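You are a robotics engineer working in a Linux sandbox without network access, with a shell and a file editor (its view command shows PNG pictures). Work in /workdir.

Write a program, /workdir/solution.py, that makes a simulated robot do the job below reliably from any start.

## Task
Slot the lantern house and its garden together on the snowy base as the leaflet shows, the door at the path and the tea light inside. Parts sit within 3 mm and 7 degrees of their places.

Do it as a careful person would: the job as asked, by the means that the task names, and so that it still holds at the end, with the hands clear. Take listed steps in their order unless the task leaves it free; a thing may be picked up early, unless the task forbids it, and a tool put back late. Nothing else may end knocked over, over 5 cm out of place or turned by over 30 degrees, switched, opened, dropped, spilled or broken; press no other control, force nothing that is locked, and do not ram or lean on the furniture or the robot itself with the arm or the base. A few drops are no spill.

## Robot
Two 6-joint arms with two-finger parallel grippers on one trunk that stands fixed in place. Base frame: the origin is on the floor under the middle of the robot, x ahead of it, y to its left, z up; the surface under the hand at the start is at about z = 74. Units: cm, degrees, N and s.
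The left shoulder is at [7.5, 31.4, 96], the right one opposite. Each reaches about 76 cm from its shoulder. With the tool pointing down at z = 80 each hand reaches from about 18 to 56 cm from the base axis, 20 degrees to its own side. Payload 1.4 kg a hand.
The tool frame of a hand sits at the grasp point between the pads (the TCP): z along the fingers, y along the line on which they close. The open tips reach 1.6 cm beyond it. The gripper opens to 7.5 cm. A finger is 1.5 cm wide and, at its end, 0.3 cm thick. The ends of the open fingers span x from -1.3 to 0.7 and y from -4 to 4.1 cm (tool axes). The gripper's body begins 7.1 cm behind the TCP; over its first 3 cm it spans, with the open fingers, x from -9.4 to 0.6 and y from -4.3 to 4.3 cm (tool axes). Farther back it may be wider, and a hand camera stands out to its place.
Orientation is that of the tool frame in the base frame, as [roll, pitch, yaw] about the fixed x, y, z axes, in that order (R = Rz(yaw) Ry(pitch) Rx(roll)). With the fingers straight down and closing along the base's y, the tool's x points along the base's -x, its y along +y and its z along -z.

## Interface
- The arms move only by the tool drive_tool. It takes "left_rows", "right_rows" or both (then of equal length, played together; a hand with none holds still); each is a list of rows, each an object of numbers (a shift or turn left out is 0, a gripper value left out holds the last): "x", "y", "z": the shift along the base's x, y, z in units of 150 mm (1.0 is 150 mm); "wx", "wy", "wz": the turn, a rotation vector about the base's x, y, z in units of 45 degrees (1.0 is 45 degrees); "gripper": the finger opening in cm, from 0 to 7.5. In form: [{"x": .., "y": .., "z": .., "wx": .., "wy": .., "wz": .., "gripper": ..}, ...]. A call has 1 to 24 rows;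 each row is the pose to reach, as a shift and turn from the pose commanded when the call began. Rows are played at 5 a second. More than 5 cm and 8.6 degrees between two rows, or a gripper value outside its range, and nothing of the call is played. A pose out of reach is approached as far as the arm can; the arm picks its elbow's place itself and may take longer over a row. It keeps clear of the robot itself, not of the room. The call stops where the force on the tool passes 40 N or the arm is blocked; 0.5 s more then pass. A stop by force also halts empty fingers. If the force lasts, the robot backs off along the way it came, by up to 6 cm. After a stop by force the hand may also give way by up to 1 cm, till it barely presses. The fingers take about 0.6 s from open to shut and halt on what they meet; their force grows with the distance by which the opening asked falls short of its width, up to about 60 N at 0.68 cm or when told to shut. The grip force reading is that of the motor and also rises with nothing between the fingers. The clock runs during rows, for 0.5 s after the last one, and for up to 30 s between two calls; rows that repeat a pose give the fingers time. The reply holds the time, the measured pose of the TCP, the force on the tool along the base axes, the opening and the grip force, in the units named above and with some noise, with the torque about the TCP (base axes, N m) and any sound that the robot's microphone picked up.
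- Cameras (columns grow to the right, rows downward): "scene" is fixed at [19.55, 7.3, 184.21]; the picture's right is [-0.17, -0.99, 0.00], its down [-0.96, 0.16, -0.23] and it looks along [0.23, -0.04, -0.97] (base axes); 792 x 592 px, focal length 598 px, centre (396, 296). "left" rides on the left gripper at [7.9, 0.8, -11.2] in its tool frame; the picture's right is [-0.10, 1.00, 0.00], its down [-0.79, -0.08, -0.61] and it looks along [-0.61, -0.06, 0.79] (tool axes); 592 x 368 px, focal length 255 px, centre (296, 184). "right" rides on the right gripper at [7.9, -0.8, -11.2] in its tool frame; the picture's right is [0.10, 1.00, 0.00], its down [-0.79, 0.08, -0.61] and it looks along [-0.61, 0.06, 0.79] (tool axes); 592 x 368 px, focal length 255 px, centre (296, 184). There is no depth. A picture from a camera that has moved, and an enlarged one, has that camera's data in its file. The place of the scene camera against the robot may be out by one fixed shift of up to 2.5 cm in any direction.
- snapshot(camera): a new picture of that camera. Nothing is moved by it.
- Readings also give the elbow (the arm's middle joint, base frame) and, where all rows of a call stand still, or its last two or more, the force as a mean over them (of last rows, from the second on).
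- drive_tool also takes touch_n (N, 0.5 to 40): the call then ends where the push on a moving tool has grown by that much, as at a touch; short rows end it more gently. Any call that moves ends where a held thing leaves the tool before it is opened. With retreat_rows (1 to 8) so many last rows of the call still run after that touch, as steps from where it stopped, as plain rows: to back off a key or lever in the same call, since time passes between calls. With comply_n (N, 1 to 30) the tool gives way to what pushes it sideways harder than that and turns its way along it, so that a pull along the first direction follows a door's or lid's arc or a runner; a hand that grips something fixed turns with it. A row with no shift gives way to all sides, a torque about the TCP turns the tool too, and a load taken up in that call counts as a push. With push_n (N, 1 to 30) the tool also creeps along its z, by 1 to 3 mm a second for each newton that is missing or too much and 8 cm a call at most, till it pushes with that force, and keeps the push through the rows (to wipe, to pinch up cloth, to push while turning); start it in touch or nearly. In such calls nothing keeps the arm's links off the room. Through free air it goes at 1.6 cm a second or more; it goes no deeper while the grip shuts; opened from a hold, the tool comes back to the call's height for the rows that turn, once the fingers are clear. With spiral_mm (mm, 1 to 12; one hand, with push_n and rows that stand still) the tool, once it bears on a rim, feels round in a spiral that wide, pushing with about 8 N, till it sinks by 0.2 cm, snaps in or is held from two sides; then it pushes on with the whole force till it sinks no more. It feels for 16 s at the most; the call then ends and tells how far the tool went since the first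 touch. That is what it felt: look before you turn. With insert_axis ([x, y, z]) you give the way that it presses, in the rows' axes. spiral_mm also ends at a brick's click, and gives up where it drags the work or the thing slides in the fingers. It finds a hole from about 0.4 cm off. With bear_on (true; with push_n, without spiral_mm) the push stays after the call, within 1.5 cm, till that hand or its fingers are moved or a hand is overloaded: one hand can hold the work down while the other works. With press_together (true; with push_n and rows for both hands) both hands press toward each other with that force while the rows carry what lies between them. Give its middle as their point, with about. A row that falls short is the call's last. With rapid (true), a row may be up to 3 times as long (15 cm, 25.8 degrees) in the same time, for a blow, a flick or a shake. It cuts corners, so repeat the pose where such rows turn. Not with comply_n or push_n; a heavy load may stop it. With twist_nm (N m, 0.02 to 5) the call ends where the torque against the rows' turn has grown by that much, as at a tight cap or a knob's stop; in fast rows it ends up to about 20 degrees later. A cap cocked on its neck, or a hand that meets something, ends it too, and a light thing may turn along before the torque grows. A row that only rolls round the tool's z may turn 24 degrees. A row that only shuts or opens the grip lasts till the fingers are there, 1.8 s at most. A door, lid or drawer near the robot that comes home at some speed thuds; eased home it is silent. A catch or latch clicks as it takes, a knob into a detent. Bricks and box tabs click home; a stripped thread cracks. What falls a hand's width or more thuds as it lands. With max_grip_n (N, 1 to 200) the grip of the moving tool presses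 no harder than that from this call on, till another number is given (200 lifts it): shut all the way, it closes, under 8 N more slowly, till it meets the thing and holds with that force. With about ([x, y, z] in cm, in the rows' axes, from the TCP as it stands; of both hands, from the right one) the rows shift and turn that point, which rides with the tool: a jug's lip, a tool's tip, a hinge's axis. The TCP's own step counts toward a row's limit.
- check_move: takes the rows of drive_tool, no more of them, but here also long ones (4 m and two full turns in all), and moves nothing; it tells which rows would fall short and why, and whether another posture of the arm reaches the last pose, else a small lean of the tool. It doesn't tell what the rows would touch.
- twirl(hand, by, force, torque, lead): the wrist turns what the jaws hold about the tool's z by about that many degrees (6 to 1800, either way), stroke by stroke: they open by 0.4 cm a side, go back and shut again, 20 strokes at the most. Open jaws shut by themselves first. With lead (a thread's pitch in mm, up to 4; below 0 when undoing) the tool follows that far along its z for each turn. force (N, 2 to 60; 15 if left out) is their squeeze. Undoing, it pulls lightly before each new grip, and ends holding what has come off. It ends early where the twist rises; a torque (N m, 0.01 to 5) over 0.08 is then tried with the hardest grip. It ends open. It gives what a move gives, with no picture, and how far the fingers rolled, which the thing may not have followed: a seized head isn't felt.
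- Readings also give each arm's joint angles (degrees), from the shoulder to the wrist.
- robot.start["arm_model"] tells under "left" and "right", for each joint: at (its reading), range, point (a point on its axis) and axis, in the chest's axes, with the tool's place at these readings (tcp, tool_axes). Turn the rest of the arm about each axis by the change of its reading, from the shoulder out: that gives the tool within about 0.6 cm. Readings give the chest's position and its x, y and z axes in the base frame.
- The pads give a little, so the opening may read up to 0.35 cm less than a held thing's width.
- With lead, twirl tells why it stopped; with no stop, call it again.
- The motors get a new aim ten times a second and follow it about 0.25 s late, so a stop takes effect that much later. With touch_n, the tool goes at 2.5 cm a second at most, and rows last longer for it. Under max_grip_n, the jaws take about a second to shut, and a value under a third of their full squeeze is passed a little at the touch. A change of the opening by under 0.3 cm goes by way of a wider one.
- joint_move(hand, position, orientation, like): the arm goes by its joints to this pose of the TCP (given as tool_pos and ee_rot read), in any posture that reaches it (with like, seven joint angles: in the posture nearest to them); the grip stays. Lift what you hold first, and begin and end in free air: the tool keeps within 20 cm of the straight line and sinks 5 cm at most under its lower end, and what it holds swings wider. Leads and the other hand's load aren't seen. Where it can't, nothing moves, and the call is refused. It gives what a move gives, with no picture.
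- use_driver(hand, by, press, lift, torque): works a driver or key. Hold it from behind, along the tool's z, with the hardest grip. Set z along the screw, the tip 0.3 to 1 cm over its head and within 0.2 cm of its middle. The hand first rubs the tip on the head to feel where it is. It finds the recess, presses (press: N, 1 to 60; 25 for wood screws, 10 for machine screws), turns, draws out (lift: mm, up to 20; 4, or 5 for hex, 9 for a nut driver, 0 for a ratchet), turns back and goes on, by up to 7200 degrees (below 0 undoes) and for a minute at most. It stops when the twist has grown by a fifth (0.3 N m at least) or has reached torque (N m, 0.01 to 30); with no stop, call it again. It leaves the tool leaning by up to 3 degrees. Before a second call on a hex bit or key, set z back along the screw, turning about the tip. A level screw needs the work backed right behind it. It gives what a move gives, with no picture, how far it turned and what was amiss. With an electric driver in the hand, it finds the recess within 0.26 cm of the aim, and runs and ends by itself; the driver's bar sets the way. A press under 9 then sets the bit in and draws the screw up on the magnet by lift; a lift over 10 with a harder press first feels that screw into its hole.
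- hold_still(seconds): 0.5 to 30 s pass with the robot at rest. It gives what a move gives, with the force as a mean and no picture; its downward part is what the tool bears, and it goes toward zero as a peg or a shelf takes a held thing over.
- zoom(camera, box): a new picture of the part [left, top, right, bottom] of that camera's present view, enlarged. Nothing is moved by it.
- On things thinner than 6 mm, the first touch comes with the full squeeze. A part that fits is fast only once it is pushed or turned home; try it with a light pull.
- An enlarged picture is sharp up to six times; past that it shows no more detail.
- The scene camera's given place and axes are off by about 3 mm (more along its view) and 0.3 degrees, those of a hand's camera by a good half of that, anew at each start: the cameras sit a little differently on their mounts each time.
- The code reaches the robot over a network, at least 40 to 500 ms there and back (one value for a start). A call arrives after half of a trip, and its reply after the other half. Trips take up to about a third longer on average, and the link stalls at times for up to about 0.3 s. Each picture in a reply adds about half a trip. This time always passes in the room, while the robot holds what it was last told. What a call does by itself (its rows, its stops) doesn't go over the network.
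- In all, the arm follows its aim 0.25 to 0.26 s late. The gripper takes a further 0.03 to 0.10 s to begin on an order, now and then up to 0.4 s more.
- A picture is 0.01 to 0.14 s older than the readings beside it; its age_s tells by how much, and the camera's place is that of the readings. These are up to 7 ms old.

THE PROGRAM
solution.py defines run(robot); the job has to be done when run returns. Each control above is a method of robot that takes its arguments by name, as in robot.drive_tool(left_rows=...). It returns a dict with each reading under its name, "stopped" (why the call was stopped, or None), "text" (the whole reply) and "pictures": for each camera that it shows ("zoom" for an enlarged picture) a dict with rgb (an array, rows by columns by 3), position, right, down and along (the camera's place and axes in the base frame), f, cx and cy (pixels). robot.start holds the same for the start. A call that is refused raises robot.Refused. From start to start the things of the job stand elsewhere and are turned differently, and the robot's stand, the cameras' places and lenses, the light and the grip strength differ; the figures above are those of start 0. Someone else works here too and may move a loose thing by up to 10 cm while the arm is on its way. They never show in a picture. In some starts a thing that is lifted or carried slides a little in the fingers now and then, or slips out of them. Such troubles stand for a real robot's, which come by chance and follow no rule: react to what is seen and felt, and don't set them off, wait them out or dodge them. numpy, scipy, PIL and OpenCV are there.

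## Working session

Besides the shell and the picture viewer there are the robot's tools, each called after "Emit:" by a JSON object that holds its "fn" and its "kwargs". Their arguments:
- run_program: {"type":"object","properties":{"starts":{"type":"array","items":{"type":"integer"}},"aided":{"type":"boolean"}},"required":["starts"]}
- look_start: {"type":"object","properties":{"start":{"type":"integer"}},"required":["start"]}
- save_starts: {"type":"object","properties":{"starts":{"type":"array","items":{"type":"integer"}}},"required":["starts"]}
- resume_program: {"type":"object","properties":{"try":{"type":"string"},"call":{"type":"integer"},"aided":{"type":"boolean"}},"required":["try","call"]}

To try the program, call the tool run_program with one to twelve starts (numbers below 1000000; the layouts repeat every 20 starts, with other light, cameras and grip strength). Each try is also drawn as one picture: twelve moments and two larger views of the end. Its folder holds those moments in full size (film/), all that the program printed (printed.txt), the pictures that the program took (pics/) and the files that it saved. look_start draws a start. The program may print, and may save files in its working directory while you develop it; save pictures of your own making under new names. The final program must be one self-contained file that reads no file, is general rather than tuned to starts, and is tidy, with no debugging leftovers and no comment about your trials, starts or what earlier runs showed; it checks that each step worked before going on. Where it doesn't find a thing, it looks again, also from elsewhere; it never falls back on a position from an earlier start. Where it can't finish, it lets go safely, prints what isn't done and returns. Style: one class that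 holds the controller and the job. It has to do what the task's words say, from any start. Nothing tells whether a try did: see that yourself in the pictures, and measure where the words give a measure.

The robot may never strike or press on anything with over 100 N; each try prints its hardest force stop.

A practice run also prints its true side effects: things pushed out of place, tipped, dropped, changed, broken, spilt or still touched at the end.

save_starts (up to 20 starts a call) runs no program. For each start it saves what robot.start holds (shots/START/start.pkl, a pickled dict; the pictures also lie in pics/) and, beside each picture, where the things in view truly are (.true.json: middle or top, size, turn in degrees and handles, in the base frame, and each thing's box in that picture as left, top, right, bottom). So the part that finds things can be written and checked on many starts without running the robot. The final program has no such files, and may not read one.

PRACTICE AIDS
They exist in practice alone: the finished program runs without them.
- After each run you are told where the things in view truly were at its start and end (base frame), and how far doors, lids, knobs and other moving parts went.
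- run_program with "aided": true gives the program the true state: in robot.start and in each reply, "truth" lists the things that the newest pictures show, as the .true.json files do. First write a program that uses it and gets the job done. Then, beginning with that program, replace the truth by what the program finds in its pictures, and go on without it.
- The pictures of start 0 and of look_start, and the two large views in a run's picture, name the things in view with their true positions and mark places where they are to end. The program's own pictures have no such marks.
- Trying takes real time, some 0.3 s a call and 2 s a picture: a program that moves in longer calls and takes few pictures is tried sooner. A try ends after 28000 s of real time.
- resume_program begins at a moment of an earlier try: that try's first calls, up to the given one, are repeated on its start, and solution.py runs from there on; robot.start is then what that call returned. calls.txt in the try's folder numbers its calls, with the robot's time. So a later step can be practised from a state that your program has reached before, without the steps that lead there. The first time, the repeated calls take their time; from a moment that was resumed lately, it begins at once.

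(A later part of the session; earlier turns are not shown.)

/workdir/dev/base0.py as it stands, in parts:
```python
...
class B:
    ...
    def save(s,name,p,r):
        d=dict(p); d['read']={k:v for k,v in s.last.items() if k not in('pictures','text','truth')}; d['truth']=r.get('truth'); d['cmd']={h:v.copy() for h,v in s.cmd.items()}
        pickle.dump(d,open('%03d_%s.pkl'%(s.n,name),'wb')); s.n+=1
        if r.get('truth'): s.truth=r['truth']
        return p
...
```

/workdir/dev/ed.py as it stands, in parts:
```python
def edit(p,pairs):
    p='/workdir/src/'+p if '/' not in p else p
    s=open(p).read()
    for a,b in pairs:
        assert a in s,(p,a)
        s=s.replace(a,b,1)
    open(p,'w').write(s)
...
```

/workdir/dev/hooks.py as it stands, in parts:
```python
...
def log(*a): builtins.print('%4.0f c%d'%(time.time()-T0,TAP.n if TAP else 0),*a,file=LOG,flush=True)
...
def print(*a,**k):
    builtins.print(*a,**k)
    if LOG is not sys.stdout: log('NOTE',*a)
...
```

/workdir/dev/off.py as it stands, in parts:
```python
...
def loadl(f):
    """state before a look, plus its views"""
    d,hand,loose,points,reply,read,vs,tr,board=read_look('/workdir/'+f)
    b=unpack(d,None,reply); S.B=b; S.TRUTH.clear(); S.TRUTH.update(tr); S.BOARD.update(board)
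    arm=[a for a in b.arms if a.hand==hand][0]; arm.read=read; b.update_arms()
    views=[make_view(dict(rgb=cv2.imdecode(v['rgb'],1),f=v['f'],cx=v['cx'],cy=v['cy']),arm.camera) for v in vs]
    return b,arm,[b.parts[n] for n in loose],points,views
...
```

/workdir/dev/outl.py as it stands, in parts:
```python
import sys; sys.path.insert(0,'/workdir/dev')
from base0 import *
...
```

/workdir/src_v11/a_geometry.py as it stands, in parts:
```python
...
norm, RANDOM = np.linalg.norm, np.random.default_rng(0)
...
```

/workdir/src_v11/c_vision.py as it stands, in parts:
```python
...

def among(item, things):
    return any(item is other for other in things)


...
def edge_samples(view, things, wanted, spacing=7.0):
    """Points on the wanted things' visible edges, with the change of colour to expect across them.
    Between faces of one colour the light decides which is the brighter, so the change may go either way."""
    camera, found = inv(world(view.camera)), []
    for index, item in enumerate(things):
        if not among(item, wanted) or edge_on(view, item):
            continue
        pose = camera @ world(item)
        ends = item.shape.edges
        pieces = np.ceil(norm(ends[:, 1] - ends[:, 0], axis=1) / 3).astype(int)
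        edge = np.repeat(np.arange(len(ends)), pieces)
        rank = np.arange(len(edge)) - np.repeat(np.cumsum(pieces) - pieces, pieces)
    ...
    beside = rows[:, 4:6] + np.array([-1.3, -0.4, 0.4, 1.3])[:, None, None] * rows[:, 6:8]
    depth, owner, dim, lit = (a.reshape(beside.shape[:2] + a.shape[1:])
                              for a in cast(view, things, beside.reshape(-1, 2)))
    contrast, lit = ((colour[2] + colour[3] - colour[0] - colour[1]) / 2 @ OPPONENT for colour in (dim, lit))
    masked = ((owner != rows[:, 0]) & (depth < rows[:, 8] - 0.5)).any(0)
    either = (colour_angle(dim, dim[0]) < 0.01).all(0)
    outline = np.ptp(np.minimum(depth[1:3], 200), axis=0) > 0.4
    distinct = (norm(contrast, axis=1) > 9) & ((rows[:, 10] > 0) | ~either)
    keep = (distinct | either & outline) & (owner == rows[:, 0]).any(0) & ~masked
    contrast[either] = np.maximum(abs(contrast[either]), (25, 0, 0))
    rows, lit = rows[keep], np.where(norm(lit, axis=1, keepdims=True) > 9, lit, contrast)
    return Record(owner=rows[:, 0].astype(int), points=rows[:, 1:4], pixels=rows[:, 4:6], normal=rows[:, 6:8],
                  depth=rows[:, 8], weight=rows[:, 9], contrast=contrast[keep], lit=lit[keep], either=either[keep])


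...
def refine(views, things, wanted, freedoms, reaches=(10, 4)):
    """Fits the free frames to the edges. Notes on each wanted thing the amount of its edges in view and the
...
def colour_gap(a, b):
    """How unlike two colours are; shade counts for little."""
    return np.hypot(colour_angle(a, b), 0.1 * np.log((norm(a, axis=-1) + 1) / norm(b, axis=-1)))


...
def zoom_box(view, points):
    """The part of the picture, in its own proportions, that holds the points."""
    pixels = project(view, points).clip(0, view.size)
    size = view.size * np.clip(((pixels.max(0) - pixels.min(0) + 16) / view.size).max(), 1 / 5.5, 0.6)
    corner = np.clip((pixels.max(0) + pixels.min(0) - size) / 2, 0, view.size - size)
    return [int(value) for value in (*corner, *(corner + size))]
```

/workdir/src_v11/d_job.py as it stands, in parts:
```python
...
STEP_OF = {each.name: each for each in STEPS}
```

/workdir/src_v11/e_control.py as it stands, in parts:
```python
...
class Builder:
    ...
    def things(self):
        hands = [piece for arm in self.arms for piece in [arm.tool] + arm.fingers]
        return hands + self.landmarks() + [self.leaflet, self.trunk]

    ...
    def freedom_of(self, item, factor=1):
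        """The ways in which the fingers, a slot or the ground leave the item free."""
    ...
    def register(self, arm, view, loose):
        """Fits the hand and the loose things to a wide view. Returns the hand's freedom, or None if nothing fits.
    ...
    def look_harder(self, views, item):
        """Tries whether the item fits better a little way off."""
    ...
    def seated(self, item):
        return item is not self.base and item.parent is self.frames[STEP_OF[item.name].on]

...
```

```bash
cd /workdir; export OMP_NUM_THREADS=1; cat > dev/rim3.py <<'EOF'
import sys,re,glob,random,inspect; sys.path.insert(0,'/workdir')
from dev.off import *
from collections import defaultdict
S.LOG=open('/dev/null','w')
name='fence'; key=name
files=[]
for d in sorted(sum([glob.glob('/workdir/runs/%s*'%b) for b in ('036','037','039','041')],[]))[int(sys.argv[1])::2]:
    files+=sorted(glob.glob(d+'/l*.pk'),key=lambda f:int(re.findall(r'l(\d+)\.pk',f)[0]))[-16:]
ply0=S.ply; S.ply=lambda o,c,r=None:ply0(o,c,c); A=getattr(S,key+'_shape')(); S.ply=ply0; O=getattr(S,key+'_shape')()
R=defaultdict(list); t0=time.time()
for f in files:
    if time.time()-t0>280: break
    b,arm,loose,points,views=loadl(f[9:]); it=b.parts[name]
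    if not it.parent: continue
    hand=b.register(arm,views[0],[])
    if hand is None: continue
    if points is not None: views[0].enlarged=np.array(zoom_box(views[0],points))
    true='seat' if b.seated(it) else 'hand'; p=it.pose
    for a in b.arms: a.load=None
    for where,pose,parent in (('rack',it.rack,None),('seat',STEP_OF[name].seats[0],b.base))[:1+(true=='seat')]:
        out=[]
        for it.shape in (O,A):
            it.pose,it.parent=(p if where==true else pose),parent
            refine(views,b.things(),[it],[b.freedom_of(it)])
            if it.share<.65 and it.amount>20 and where!=true: b.look_harder(views,it)
            out+=[it.share,it.amount]
        if out[1]>20: R[where,where==true].append(out)
        if where=='rack' and out[2]>.55 and out[3]>15: print(f[-25:],np.array(out))
for k,v in sorted(R.items()):
    v=np.array(v); print(name,k,len(v),'old',np.percentile(v[:,0],[0,5,50,95,100]),'new',np.percentile(v[:,2],[0,5,50,95,100]),'amount',np.percentile(v[:,3]/v[:,1],[5,50]))
EOF
python3 dev/rim3.py 0 > /tmp/a.txt 2>&1 & python3 dev/rim3.py 1 > /tmp/b.txt 2>&1; wait; cat /tmp/a.txt /tmp/b.txt
```

```text
runs/036_start132/l790.pk [ 0.67 22.48  0.58 31.87]
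runs/036_start132/l796.pk [ 0.28 46.7   0.69 50.37]
uns/036_start136/l1551.pk [ 0.31 49.77  0.56 41.99]
runs/036_start141/l865.pk [ 0.59 45.83  0.62 51.4 ]
runs/036_start144/l838.pk [ 0.29 53.76  0.7  50.83]
runs/037_start155/l844.pk [ 0.26 29.37  0.79 15.68]
runs/037_start157/l894.pk [ 0.59 55.    0.65 49.28]
runs/037_start160/l957.pk [ 0.55 46.74  0.58 47.21]
runs/037_start174/l812.pk [ 0.31 46.72  0.67 46.4 ]
runs/039_start161/l837.pk [ 0.29 58.72  0.68 55.95]
runs/039_start164/l769.pk [ 0.28 51.53  0.72 50.54]
runs/039_start177/l945.pk [ 0.58 51.85  0.72 55.62]
runs/041_start207/l826.pk [ 0.59 59.35  0.63 59.46]
runs/041_start247/l910.pk [ 0.57 61.54  0.59 65.01]
fence ('rack', False) 79 old [0.02 0.03 0.27 0.58 0.67] new [0.03 0.07 0.34 0.69 0.79] amount [0.63 0.94]
fence ('seat', True) 73 old [0.34 0.36 0.81 0.98 1.  ] new [0.48 0.57 0.85 0.96 1.  ] amount [0.69 0.85]
runs/036_start133/l807.pk [ 0.63 44.62  0.63 43.73]
runs/036_start137/l882.pk [ 0.55 49.63  0.69 53.23]
runs/036_start139/l789.pk [ 0.71 26.41  0.56 25.38]
runs/036_start143/l856.pk [ 0.28 49.91  0.67 53.41]
runs/036_start146/l899.pk [ 0.26 61.8   0.62 57.47]
runs/037_start163/l941.pk [ 0.27 39.67  0.68 35.43]
runs/037_start163/l971.pk [ 0.59 53.18  0.65 45.85]
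runs/037_start172/l845.pk [ 0.42 45.55  0.74 39.57]
runs/037_start172/l870.pk [ 0.23 22.02  0.56 20.37]
runs/037_start172/l876.pk [ 0.57 55.86  0.75 55.97]
runs/039_start162/l821.pk [ 0.64 22.94  0.65 22.28]
runs/039_start162/l827.pk [ 0.32 66.15  0.62 57.69]
runs/039_start166/l920.pk [ 0.26 57.88  0.68 38.87]
runs/039_start168/l800.pk [ 0.37 65.49  0.63 58.84]
runs/039_start168/l806.pk [ 0.33 52.89  0.7  51.33]
runs/039_start171/l860.pk [ 0.32 56.02  0.61 58.4 ]
runs/039_start171/l866.pk [ 0.55 69.29  0.65 58.99]
runs/039_start173/l824.pk [ 0.32 51.52  0.59 51.61]
runs/041_start227/l738.pk [ 0.36 68.94  0.63 63.77]
fence ('rack', False) 66 old [0.03 0.05 0.27 0.62 0.71] new [0.01 0.09 0.36 0.7  0.81] amount [0.67 0.89]
fence ('seat', True) 74 old [0.29 0.51 0.83 0.96 1.  ] new [0.49 0.71 0.87 0.97 1.  ] amount [0.69 0.88]
```

```bash
cd /workdir; export OMP_NUM_THREADS=1; cat > /tmp/t4.py <<'EOF'
import sys; sys.path.insert(0,'/workdir/dev')
from ed import *
edit('c_vision.py',[('''def among(item, things):''','''def in_hand(item):
    return item.parent is not None and item.parent.name.endswith('hand')


def among(item, things):'''),
('''    Between faces of one colour the light decides which is the brighter, so the change may go either way."""''',
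'''    Between faces of one colour the light decides which is the brighter, so the change may go either way.
    A held plate is in the hand's shade, where faint edges within it tell nothing."""'''),
('''    keep = (distinct | either & outline) & (owner == rows[:, 0]).any(0) & ~masked
''','''    shaded = np.array([item.flat and in_hand(item) for item in things])[rows[:, 0].astype(int)]
    faint = (owner == rows[:, 0]).all(0) & (colour_gap(lit, lit[0]) < 0.11).all(0)
    keep = (distinct | either & outline) & (owner == rows[:, 0]).any(0) & ~masked & ~(shaded & faint)
''')])
EOF
python3 /tmp/t4.py; bash dev/make.sh; python3 dev/r207.py | grep -A1 "fence" | grep -v "^--" | paste - - | sed 's/  */ /g' | cut -c1-200 > /tmp/a.txt & sed -i "s/^V=.*; T=/V=['-']; T=/" dev/rim.py; (python3 dev/rim.py fence; python3 dev/rim.py gable) > /tmp/b.txt 2>&1; wait; cat /tmp/a.txt /tmp/b.txt
```

```text
/workdir/solution.py:824: RuntimeWarning: divide by zero encountered in divide
  return np.hypot(colour_angle(a, b), 0.1 * np.log((norm(a, axis=-1) + 1) / norm(b, axis=-1)))
Traceback (most recent call last):
  File "/workdir/dev/rim.py", line 35, in <module>
    it.shape=variant(v); it.pose=p0; refine(views,b.things(),[it],[b.freedom_of(it)]); good=(it.share,it.amount,apart(p0,it.pose)[0]); p1=it.pose; wrong=[0]
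                                     ~~~~~~^^^^^^^^^^^^^^^^^^^^^^^^^^^^^^^^^^^^^^^^^^
  File "/workdir/solution.py", line 702, in refine
    sets = [(view, edge_samples(view, things, wanted)) for view in views]
                   ~~~~~~~~~~~~^^^^^^^^^^^^^^^^^^^^^^
  File "<string>", line 44, in edge_samples
IndexError: index 0 is out of bounds for axis 0 with size 0
Traceback (most recent call last):
  File "/workdir/dev/rim.py", line 35, in <module>
    it.shape=variant(v); it.pose=p0; refine(views,b.things(),[it],[b.freedom_of(it)]); good=(it.share,it.amount,apart(p0,it.pose)[0]); p1=it.pose; wrong=[0]
                                     ~~~~~~^^^^^^^^^^^^^^^^^^^^^^^^^^^^^^^^^^^^^^^^^^
  File "/workdir/solution.py", line 702, in refine
    sets = [(view, edge_samples(view, things, wanted)) for view in views]
                   ~~~~~~~~~~~~^^^^^^^^^^^^^^^^^^^^^^
  File "<string>", line 44, in edge_samples
IndexError: index 0 is out of bounds for axis 0 with size 0/workdir/solution.py:824: RuntimeWarning: divide by zero encountered in divide
  return np.hypot(colour_angle(a, b), 0.1 * np.log((norm(a, axis=-1) + 1) / norm(b, axis=-1)))
Traceback (most recent call last):
  File "/workdir/dev/r207.py", line 27, in <module>
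    b.look(x,[it] if x is w else [b.base]+[it]*(n==854),scene)
    ~~~~~~^^^^^^^^^^^^^^^^^^^^^^^^^^^^^^^^^^^^^^^^^^^^^^^^^^^^
  File "/workdir/solution.py", line 2411, in look
    r=_look(self,arm,loose,points)
  File "/workdir/solution.py", line 1547, in look
    self.look_harder(views, item)
    ~~~~~~~~~~~~~~~~^^^^^^^^^^^^^
  File "/workdir/solution.py", line 1559, in look_harder
    refine(views, self.things(), [item], [self.freedom_of(item, 2)])
    ~~~~~~^^^^^^^^^^^^^^^^^^^^^^^^^^^^^^^^^^^^^^^^^^^^^^^^^^^^^^^^^^
  File "/workdir/solution.py", line 702, in refine
    sets = [(view, edge_samples(view, things, wanted)) for view in views]
                   ~~~~~~~~~~~~^^^^^^^^^^^^^^^^^^^^^^
  File "/workdir/solution.py", line 612, in edge_samples
    faint = (owner == rows[:, 0]).all(0) & (colour_gap(lit, lit[0]) < 0.11).all(0)
                                                            ~~~^^^
IndexError: index 0 is out of bounds for axis 0 with size 0
```

```bash
cd /workdir; export OMP_NUM_THREADS=1; sed -i 's/colour_gap(lit, lit\[0\])/colour_gap(dim, dim[0])/' src/c_vision.py; bash dev/make.sh; python3 dev/r207.py | grep -A1 "fence" | grep -v "^--" | paste - - | sed 's/  */ /g' | cut -c1-200 > /tmp/a.txt & (python3 dev/rim.py fence; python3 dev/rim.py gable) > /tmp/b.txt 2>&1; wait; cat /tmp/a.txt /tmp/b.txt
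```

```text
 9 c861 fence 0.70/76 [-0.03 0. -0. 0.04 0.5 0.2 ] 	 at [-0.08 0.04 2.15 0.06 0.57 0.46] in hand [-0.03 0. -0. 0.04 0.5 0.2 ] edge_on False
 9 c866 fence 0.64/64 [ 0.03 0. -0.03 0.02 -0.04 0.09] 	 at [-0. -0.02 1.42 -0.2 0.06 0.1 ] in hand [-0. 0. -0.04 0.06 0.45 0.28] edge_on False
 10 c871 fence 0.64/65 [-0.07 0. 0. 0.01 -0.05 0.05] 	 at [0.27 0.02 1.36 0.23 0.8 1.8 ] in hand [-0.07 0. -0.03 0.06 0.4 0.34] edge_on False
 10 c877 fence 0.69/65 [ 0.05 0. -0.02 0.01 0.02 0.01] 	 at [0.53 0.08 1.41 0.19 0.79 2.23] in hand [-0.02 0. -0.05 0.07 0.42 0.34] edge_on False
 11 c882 fence 0.67/65 [ 0.04 0. -0.02 0.01 -0.04 0.02] 	 at [ 0.59 0.03 1.3 -0.11 1.13 2.34] in hand [ 0.02 0. -0.07 0.08 0.38 0.37] edge_on False
 11 c891 fence 0.69/70 [ 0.07 0. -0.03 0.02 -0.04 -0.01] 	 at [ 0.65 -0.12 1.54 0.21 -0.51 2.8 ] in hand [ 0.09 0. -0.1 0.1 0.34 0.35] edge_on False
 12 c896 fence 0.68/70 [-0.06 0. 0.06 0.02 0.05 -0.01] 	 at [ 0.55 0.05 1.59 -0.09 -0.07 2.38] in hand [ 0.03 0.01 -0.04 0.12 0.38 0.35] edge_on False
 12 c901 fence 0.66/60 [-0.12 0. 0.02 -0. 0.01 0.01] 	 at [0.29 0.17 1.26 0.7 0.55 2.39] in hand [-0.08 0.01 -0.02 0.12 0.39 0.36] edge_on False
 13 c906 fence 0.66/62 [ 0.12 -0. -0.05 0. -0.03 -0.01] 	 at [ 0.62 -0.02 1.15 0.3 -0.18 2.14] in hand [ 0.03 0.01 -0.07 0.12 0.37 0.35] edge_on False
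 13 c911 fence 0.63/61 [ 0. 0. 0. 0.02 -0.02 0.01] 	 at [ 0.62 0.02 1.21 0.63 -0.99 2.14] in hand [ 0.04 0.01 -0.07 0.14 0.35 0.36] edge_on False
 14 c919 fence 0.63/62 [ 0. 0. -0. 0.02 -0.21 0.02] 	 at [ 0.49 -0.08 1.51 0.32 -1.87 2.36] in hand [ 0.04 0.01 -0.07 0.17 0.14 0.37] edge_on False
 14 c924 fence 0.59/61 [-0.01 0. 0.02 0.02 -0.11 -0.03] 	 at [ 0.57 0.21 1.26 1.42 -2.16 2.41] in hand [ 0.03 0.01 -0.05 0.18 0.03 0.34] edge_on False
 15 c932 fence 0.58/58 [ 0. 0. -0.01 0.01 -0. -0.01] 	 at [ 0.47 0.08 1.34 1.18 -2.02 2.32] in hand [ 0.03 0.01 -0.06 0.19 0.03 0.33] edge_on False
 16 c937 fence 0.63/59 [0. 0. 0.02 0.02 0.04 0.02] 	 at [ 0.64 -0.12 1.38 1.25 -1.05 2.39] in hand [ 0.03 0.01 -0.04 0.21 0.07 0.35] edge_on False
 16 c942 fence 0.60/58 [ 0.03 -0. -0.02 0.01 0.01 -0. ] 	 at [ 0.7 -0.04 1.09 1.31 -1.08 2.39] in hand [ 0.07 0.01 -0.07 0.21 0.08 0.34] edge_on False
 17 c947 fence 0.63/59 [ 0.04 -0. -0.02 0.01 -0.01 0. ] 	 at [ 0.66 -0.03 1.18 0.91 -1.19 2.38] in hand [ 0.11 0.01 -0.09 0.22 0.07 0.35] edge_on False
039_start177/l924.pk 0.61/ 73 0.00 w0.40 11
037_start158/l834.pk 0.67/ 59 0.02 w0.36  5
039_start189/l924.pk 0.40/305 0.01 w0.31  8
041_start247/l894.pk 0.66/ 56 0.00 w0.34  6
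039_start167/l779.pk 0.69/ 58 0.00 w0.19  5
041_start207/l795.pk 0.66/ 61 0.00 w0.44  7
041_start227/l714.pk 0.72/ 63 0.00 w0.32  4
036_start144/l813.pk 0.64/163 0.00 w0.50  5
039_start164/l745.pk 0.64/154 0.00 w0.52  9
036_start137/l855.pk 0.57/135 0.00 w0.41  5
036_start141/l836.pk 0.63/173 0.01 w0.45  9
039_start168/l764.pk 0.66/ 95 0.01 w0.47  7
037_start157/l868.pk 0.68/ 61 0.00 w0.24  7
[[  0.63 112.49   0.01   0.38   6.77]]
039_start172/l260.pk 0.68/ 68 0.00 w0.68  6
037_start163/l388.pk 0.73/ 69 0.01 w0.58  7
039_start170/l269.pk 0.72/ 79 0.00 w0.21  4
037_start172/l295.pk 0.79/ 70 0.01 w0.45  5
039_start162/l316.pk 0.73/ 78 0.00 w0.38  9
037_start174/l278.pk 0.67/106 0.00 w0.69  6
037_start156/l325.pk 0.90/ 70 0.00 w0.81  7
039_start171/l312.pk 0.92/ 55 0.01 w0.94 10
037_start189/l341.pk 0.84/ 94 0.00 w0.42  6
039_start166/l378.pk 0.83/ 88 0.00 w0.70  3
037_start169/l344.pk 0.86/ 92 0.00 w0.41  5
039_start189/l336.pk 0.85/ 88 0.01 w0.78  3
037_start155/l295.pk 0.78/112 0.01 w0.24  3
039_start173/l340.pk 0.74/123 0.00 w0.34  3
[[ 0.79 85.65  0.    0.55  5.5 ]]
```

```bash
cd /workdir; python3 - <<'EOF'
import re,glob,numpy as np
from collections import defaultdict
np.set_printoptions(precision=2,suppress=True,linewidth=200)
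D=defaultdict(list)
for f in sorted(sum([glob.glob('runs/%s*/log.txt'%b) for b in ('036','037','039','041')],[])):
    t=open(f).read()
    if 'garden are built' not in t: continue
    for m in re.finditer(r'FINAL ([a-z ]+) \[(.*?)\] yaw (\S+) tilt (\S+)',t):
        D[m[1]].append([*map(float,m[2].split()),float(m[4])])
for k,v in D.items():
    v=np.array(v); d=v[:,:3]-[0,0,np.median(v[:,2])]
    print('%-20s'%k,len(v),'mean',v.mean(0),'sd',v.std(0),'top',np.sort(np.linalg.norm(d,axis=1))[-3:],'tilt',v[:,3].max())
EOF
for s in 202 205 207; do ls runs/040_start$s/film | head -14 | tr '\n' ' '; echo; done
```

```text
tea light            35 mean [-0.02 -0.   -0.03  0.03] sd [0.06 0.06 0.   0.17] top [0.14 0.17 0.17] tilt 1.0
door wall            35 mean [-0.01  0.    0.    0.11] sd [0.05 0.06 0.   0.32] top [0.11 0.11 0.16] tilt 1.0
window wall          35 mean [-0.01 -0.01  0.    0.11] sd [0.06 0.05 0.   0.32] top [0.12 0.14 0.17] tilt 1.0
first gable          35 mean [-0.01  0.    0.    0.03] sd [0.05 0.07 0.   0.17] top [0.14 0.14 0.15] tilt 1.0
second gable         35 mean [-0.01 -0.02  0.    0.06] sd [0.06 0.06 0.   0.23] top [0.15 0.15 0.16] tilt 1.0
roof                 35 mean [-0.01 -0.01  0.02  0.03] sd [0.08 0.06 0.03 0.17] top [0.14 0.16 0.22] tilt 1.0
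chimney              35 mean [-0.01 -0.03  0.01  0.03] sd [0.08 0.07 0.   0.17] top [0.16 0.17 0.18] tilt 1.0
first tabbed half    35 mean [ 0.01 -0.01  0.    0.11] sd [0.06 0.07 0.02 0.32] top [0.16 0.16 0.16] tilt 1.0
second tabbed half   35 mean [-0.01 -0.02 -0.    0.14] sd [0.06 0.06 0.02 0.35] top [0.14 0.14 0.17] tilt 1.0
first pointed half   35 mean [-0.   -0.02  0.    0.06] sd [0.06 0.07 0.02 0.33] top [0.16 0.16 0.18] tilt 2.0
second pointed half  35 mean [-0.01 -0.01 -0.    0.09] sd [0.06 0.07 0.02 0.28] top [0.14 0.14 0.17] tilt 1.0
snowman              35 mean [ 0.01 -0.01 -0.    0.34] sd [0.04 0.08 0.02 1.04] top [0.14 0.14 0.32] tilt 4.0
fence                35 mean [-0.01 -0.    0.05  0.03] sd [0.04 0.05 0.   0.17] top [0.12 0.13 0.14] tilt 1.0
00_0s.png 01_39s.png 02_82s.png 03_124s.png 04_180s.png 05_250s.png 06_310s.png 07_428s.png 08_598s.png 09_737s.png 10_861s.png 11_990s.png 
00_0s.png 01_38s.png 02_82s.png 03_124s.png 04_176s.png 05_248s.png 06_388s.png 07_542s.png 08_710s.png 09_834s.png 10_976s.png 11_1090s.png 
00_0s.png 01_52s.png 02_111s.png 03_194s.png 04_307s.png 05_477s.png 06_694s.png 07_855s.png 08_1055s.png 09_1373s.png 10_1688s.png 11_1987s.png 
```

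```bash
cd /workdir; grep -H "FINAL snowman" runs/03[0-9]*/log.txt runs/041*/log.txt | awk '$NF>=2' | sed 's/  */ /g'; grep -l "FINAL snowman" runs/03[0-9]*/log.txt runs/041*/log.txt | wc -l; for f in $(grep -H "FINAL snowman" runs/03[6-9]*/log.txt runs/041*/log.txt | awk '$NF>=2' | cut -d: -f1); do echo == $f; awk '/STEP snowman/{p=1} p' $f | grep -E "snowman|feel" | tail -22 | sed 's/  */ /g' | cut -c1-150 | head -16; done; python3 - <<'EOF'
from PIL import Image
W=Image.new('RGB',(1500,500))
for i,f in enumerate(['040_start202/film/05_250s','040_start205/film/05_248s','040_start207/film/03_194s']):
    W.paste(Image.open('runs/%s.png'%f).crop((250,170,500,420)).resize((500,500),Image.LANCZOS),(500*i,0))
W.save('/tmp/m3.png')
EOF
```

```text
runs/036_start136/log.txt:2201 c1613 FINAL snowman [ 0.03 0.18 -0.1 ] yaw 0 tilt 4
runs/036_start138/log.txt:1220 c951 FINAL snowman [-0.01 0.14 -0. ] yaw 0 tilt 4
runs/037_start155/log.txt:1147 c858 FINAL snowman [-0.05 -0.32 -0. ] yaw 0 tilt 4
runs/037_start166/log.txt:1332 c890 FINAL snowman [ 0.22 0.12 -0.1 ] yaw -1 tilt 9
runs/039_start177/log.txt:1728 c957 FINAL snowman [ 0.01 0.14 -0. ] yaw 0 tilt 3
51
== runs/036_start136/log.txt
 964 c751 feel left 0.48 F [0.1, 0.7, 0.3]
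 982 c771 feel left 0.09 F [0.7, -0.7, 1.5]
 992 c776 feel left 0.15 F [0.3, -0.2, -5.1]
1021 c791 snowman 0.75/139 [-0.07 0.01 -0.16 -9.03 1.54 -2.71] err [ 0.04 -0.12 0.07] yaw -176.1/-176.0 tilt 5.9/4
1043 c809 feel left 0.63 F [-0.9, 1.4, -0.1]
1072 c837 feel left 0.67 F [1.9, -1.3, 0.1]
1087 c854 feel left 0.14 F [0.3, -0.2, 0.7]
1090 c855 feel left 0.35 F [0.7, -0.1, 0.9]
1142 c899 feel left 0.08 F [0.7, -0.2, 0.5]
1148 c905 feel left 0.11 F [0.5, -1.4, 1.3]
1174 c925 feel left 0.06 F [-0.9, 0.4, 0.5]
1179 c928 feel left 0.20 F [-0.3, 1.0, 3.3]
1200 c957 feel left 0.11 F [-0.1, 0.3, 0.8]
1204 c962 feel left 0.11 F [-3.0, 1.3, -0.6]
1448 c1103 feel left 0.11 F [-0.2, 0.1, 1.2]
1454 c1106 feel left 0.14 F [-1.8, 2.4, 9.8]
== runs/036_start138/log.txt
1060 c816 STEP snowman base left 1.2 [ 0. 0. 4.3 0. -0. 180. ] w 0.3
1079 c833 feel left 0.04 F [-2.7, -0.1, -0.3]
1086 c838 feel left 0.05 F [0.3, -0.4, -0.9]
1106 c852 snowman 0.89/76 [ 0.06 -0.01 0.11 0.16 0.08 -0. ] err [-0.01 0.08 0.09] yaw 106.3/106.0 tilt 1.5/2
1110 c857 snowman 0.83/80 [-0.09 -0. 0. 0.07 0.14 0.04] err [-0.01 0.09 0.18] yaw 105.2/105.0 tilt 0.7/0
1115 c862 snowman 0.86/76 [-0.02 -0.01 -0.02 0.09 0.03 0.04] err [-0.02 0.13 0.11] yaw 104.7/105.0 tilt 0.4/1
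1119 c867 snowman 0.85/78 [-0.02 -0.01 -0. 0.08 -0.02 0.04] err [-0.04 0.1 0.14] yaw 104.7/105.0 tilt 0.3/1
1121 c868 feel left 0.09 F [0.1, 0.6, -0.3]
1129 c871 feel left 0.44 F [-2.0, 1.5, 0.3]
1133 c877 snowman 0.74/108 [ 0.09 0. 0.04 -2.28 2.13 -0.25] err [-0.01 0.15 0.03] yaw 104.6/105.0 tilt 3.1/4
1133 c877 released snowman [ 0.09 0. 0.04 -2.28 2.13 -0.25] 0.74/108 SITS
1147 c893 feel left 0.13 F [-0.1, 0.3, -0.4]
1153 c898 feel left 0.09 F [-0.3, 0.0, -0.5]
1174 c917 feel left 0.12 F [-0.4, -0.8, 0.7]
1176 c918 feel left 0.43 F [0.0, -0.3, 1.1]
1220 c951 FINAL snowman [-0.01 0.14 -0. ] yaw 0 tilt 4
== runs/037_start155/log.txt
 970 c715 STEP snowman base left 0.7 [ 0. 0. 4.3 0. -10. 0. ] w 0.3
 986 c729 feel left 0.10 F [1.6, -1.0, -0.5]
 993 c734 feel left 0.13 F [0.6, 0.0, -0.1]
1012 c747 snowman 0.71/109 [ 0.05 -0. 0.05 -0.1 -0.27 0.02] err [-0.04 0.01 0.19] yaw -29.5/-29.0 tilt 0.6/1
1017 c752 snowman 0.73/109 [ 0.02 -0.02 0.05 -0.05 0.07 0.03] err [-0.03 -0.07 0.21] yaw -29.5/-29.0 tilt 0.0/0
1021 c757 snowman 0.77/108 [-0.01 0.01 -0.02 -0.1 0.05 0.05] err [-0.01 0. 0.15] yaw -30.0/-30.0 tilt 0.0/0
1023 c759 feel left 0.08 F [1.5, -0.8, 1.4]
1026 c760 feel left 0.47 F [0.2, -2.6, 1.6]
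1031 c766 snowman 0.68/160 [ 0. 0. 0.03 0.98 -1.28 -0.44] err [0.06 0.19 0.03] yaw -30.4/-30.0 tilt 1.6/4
1031 c766 released snowman [ 0. 0. 0.03 0.98 -1.28 -0.44] 0.68/160 SITS
1051 c788 feel left 0.11 F [-0.6, 0.8, 1.5]
1057 c793 feel left 0.08 F [0.2, 0.8, -0.2]
1098 c826 feel left 0.08 F [0.4, 0.1, 0.7]
1100 c827 feel left 0.43 F [-0.8, 2.0, 0.1]
1123 c846 snowman 0.75/208 [ 0.05 -0. -0.07 6.13 1.29 -0.4 ] err [ 0.06 -0.19 -0.09] yaw -30.3/-30.0 tilt 6.3/4
1147 c858 FINAL snowman [-0.05 -0.32 -0. ] yaw 0 tilt 4
== runs/037_start166/log.txt
1170 c792 STEP snowman base left 0.8 [ 0. 0. 4.3 0. -10. 0. ] w 0.3
1185 c807 feel left 0.09 F [0.9, 1.3, 0.9]
1192 c812 feel left 0.12 F [-0.7, -0.9, -1.6]
1212 c825 snowman 0.72/101 [-0.08 -0.01 0.15 -0.08 -0.28 0. ] err [-0.06 0.01 0.18] yaw -15.0/-14.9 tilt 1.3/1
1217 c830 snowman 0.70/102 [-0.01 -0.01 0.02 -0.05 -0.08 -0. ] err [-0.08 0.02 0.25] yaw -15.1/-14.9 tilt 0.1/0
1220 c832 feel left 0.07 F [0.5, 1.2, 0.4]
1223 c833 feel left 0.51 F [1.5, -1.1, 1.1]
1228 c839 snowman 0.73/138 [-0.02 0. 0.1 -2.24 -0.14 0.03] err [0.02 0.14 0.09] yaw -15.2/-14.9 tilt 2.2/0
1228 c839 released snowman [-0.02 0. 0.1 -2.24 -0.14 0.03] 0.73/138 SITS
1246 c855 feel left 0.14 F [0.0, -0.4, 0.6]
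1256 c861 feel left 0.14 F [-0.8, -0.8, 0.9]
1332 c890 FINAL snowman [ 0.22 0.12 -0.1 ] yaw -1 tilt 9
== runs/039_start177/log.txt
1464 c825 STEP snowman base left 3.3 [ 0. 0. 4.3 0. -0. 180. ] w 0.3
1504 c850 feel left 0.26 F [1.9, 0.0, -0.7]
1516 c855 feel left 0.12 F [5.2, -0.1, -0.7]
1553 c869 snowman 0.74/82 [-0.04 -0. -0.3 0.08 0.49 0.07] err [0.08 0.11 0.21] yaw 74.5/74.6 tilt 0.8/1
1558 c874 snowman 0.77/82 [-0.03 -0. -0. 0.07 0.1 0.04] err [0.04 0.14 0.2 ] yaw 74.5/74.6 tilt 0.5/0
1560 c875 feel left 0.09 F [0.3, 0.3, -0.4]
1564 c876 feel left 0.52 F [0.2, 0.8, 2.0]
1570 c882 snowman 0.75/98 [ 0.06 0. 0.13 -2.68 0.82 -0.04] err [0.02 0.12 0.13] yaw 74.2/74.6 tilt 2.8/3
1570 c882 released snowman [ 0.06 0. 0.13 -2.68 0.82 -0.04] 0.75/98 SITS
1592 c899 feel left 0.13 F [-4.1, -0.5, -0.2]
1604 c906 feel left 0.21 F [-3.3, 0.5, 0.3]
1647 c925 feel left 0.01 F [0.5, -0.5, 0.1]
1655 c927 feel left 0.35 F [-1.0, 1.1, 0.0]
1728 c957 FINAL snowman [ 0.01 0.14 -0. ] yaw 0 tilt 3
```

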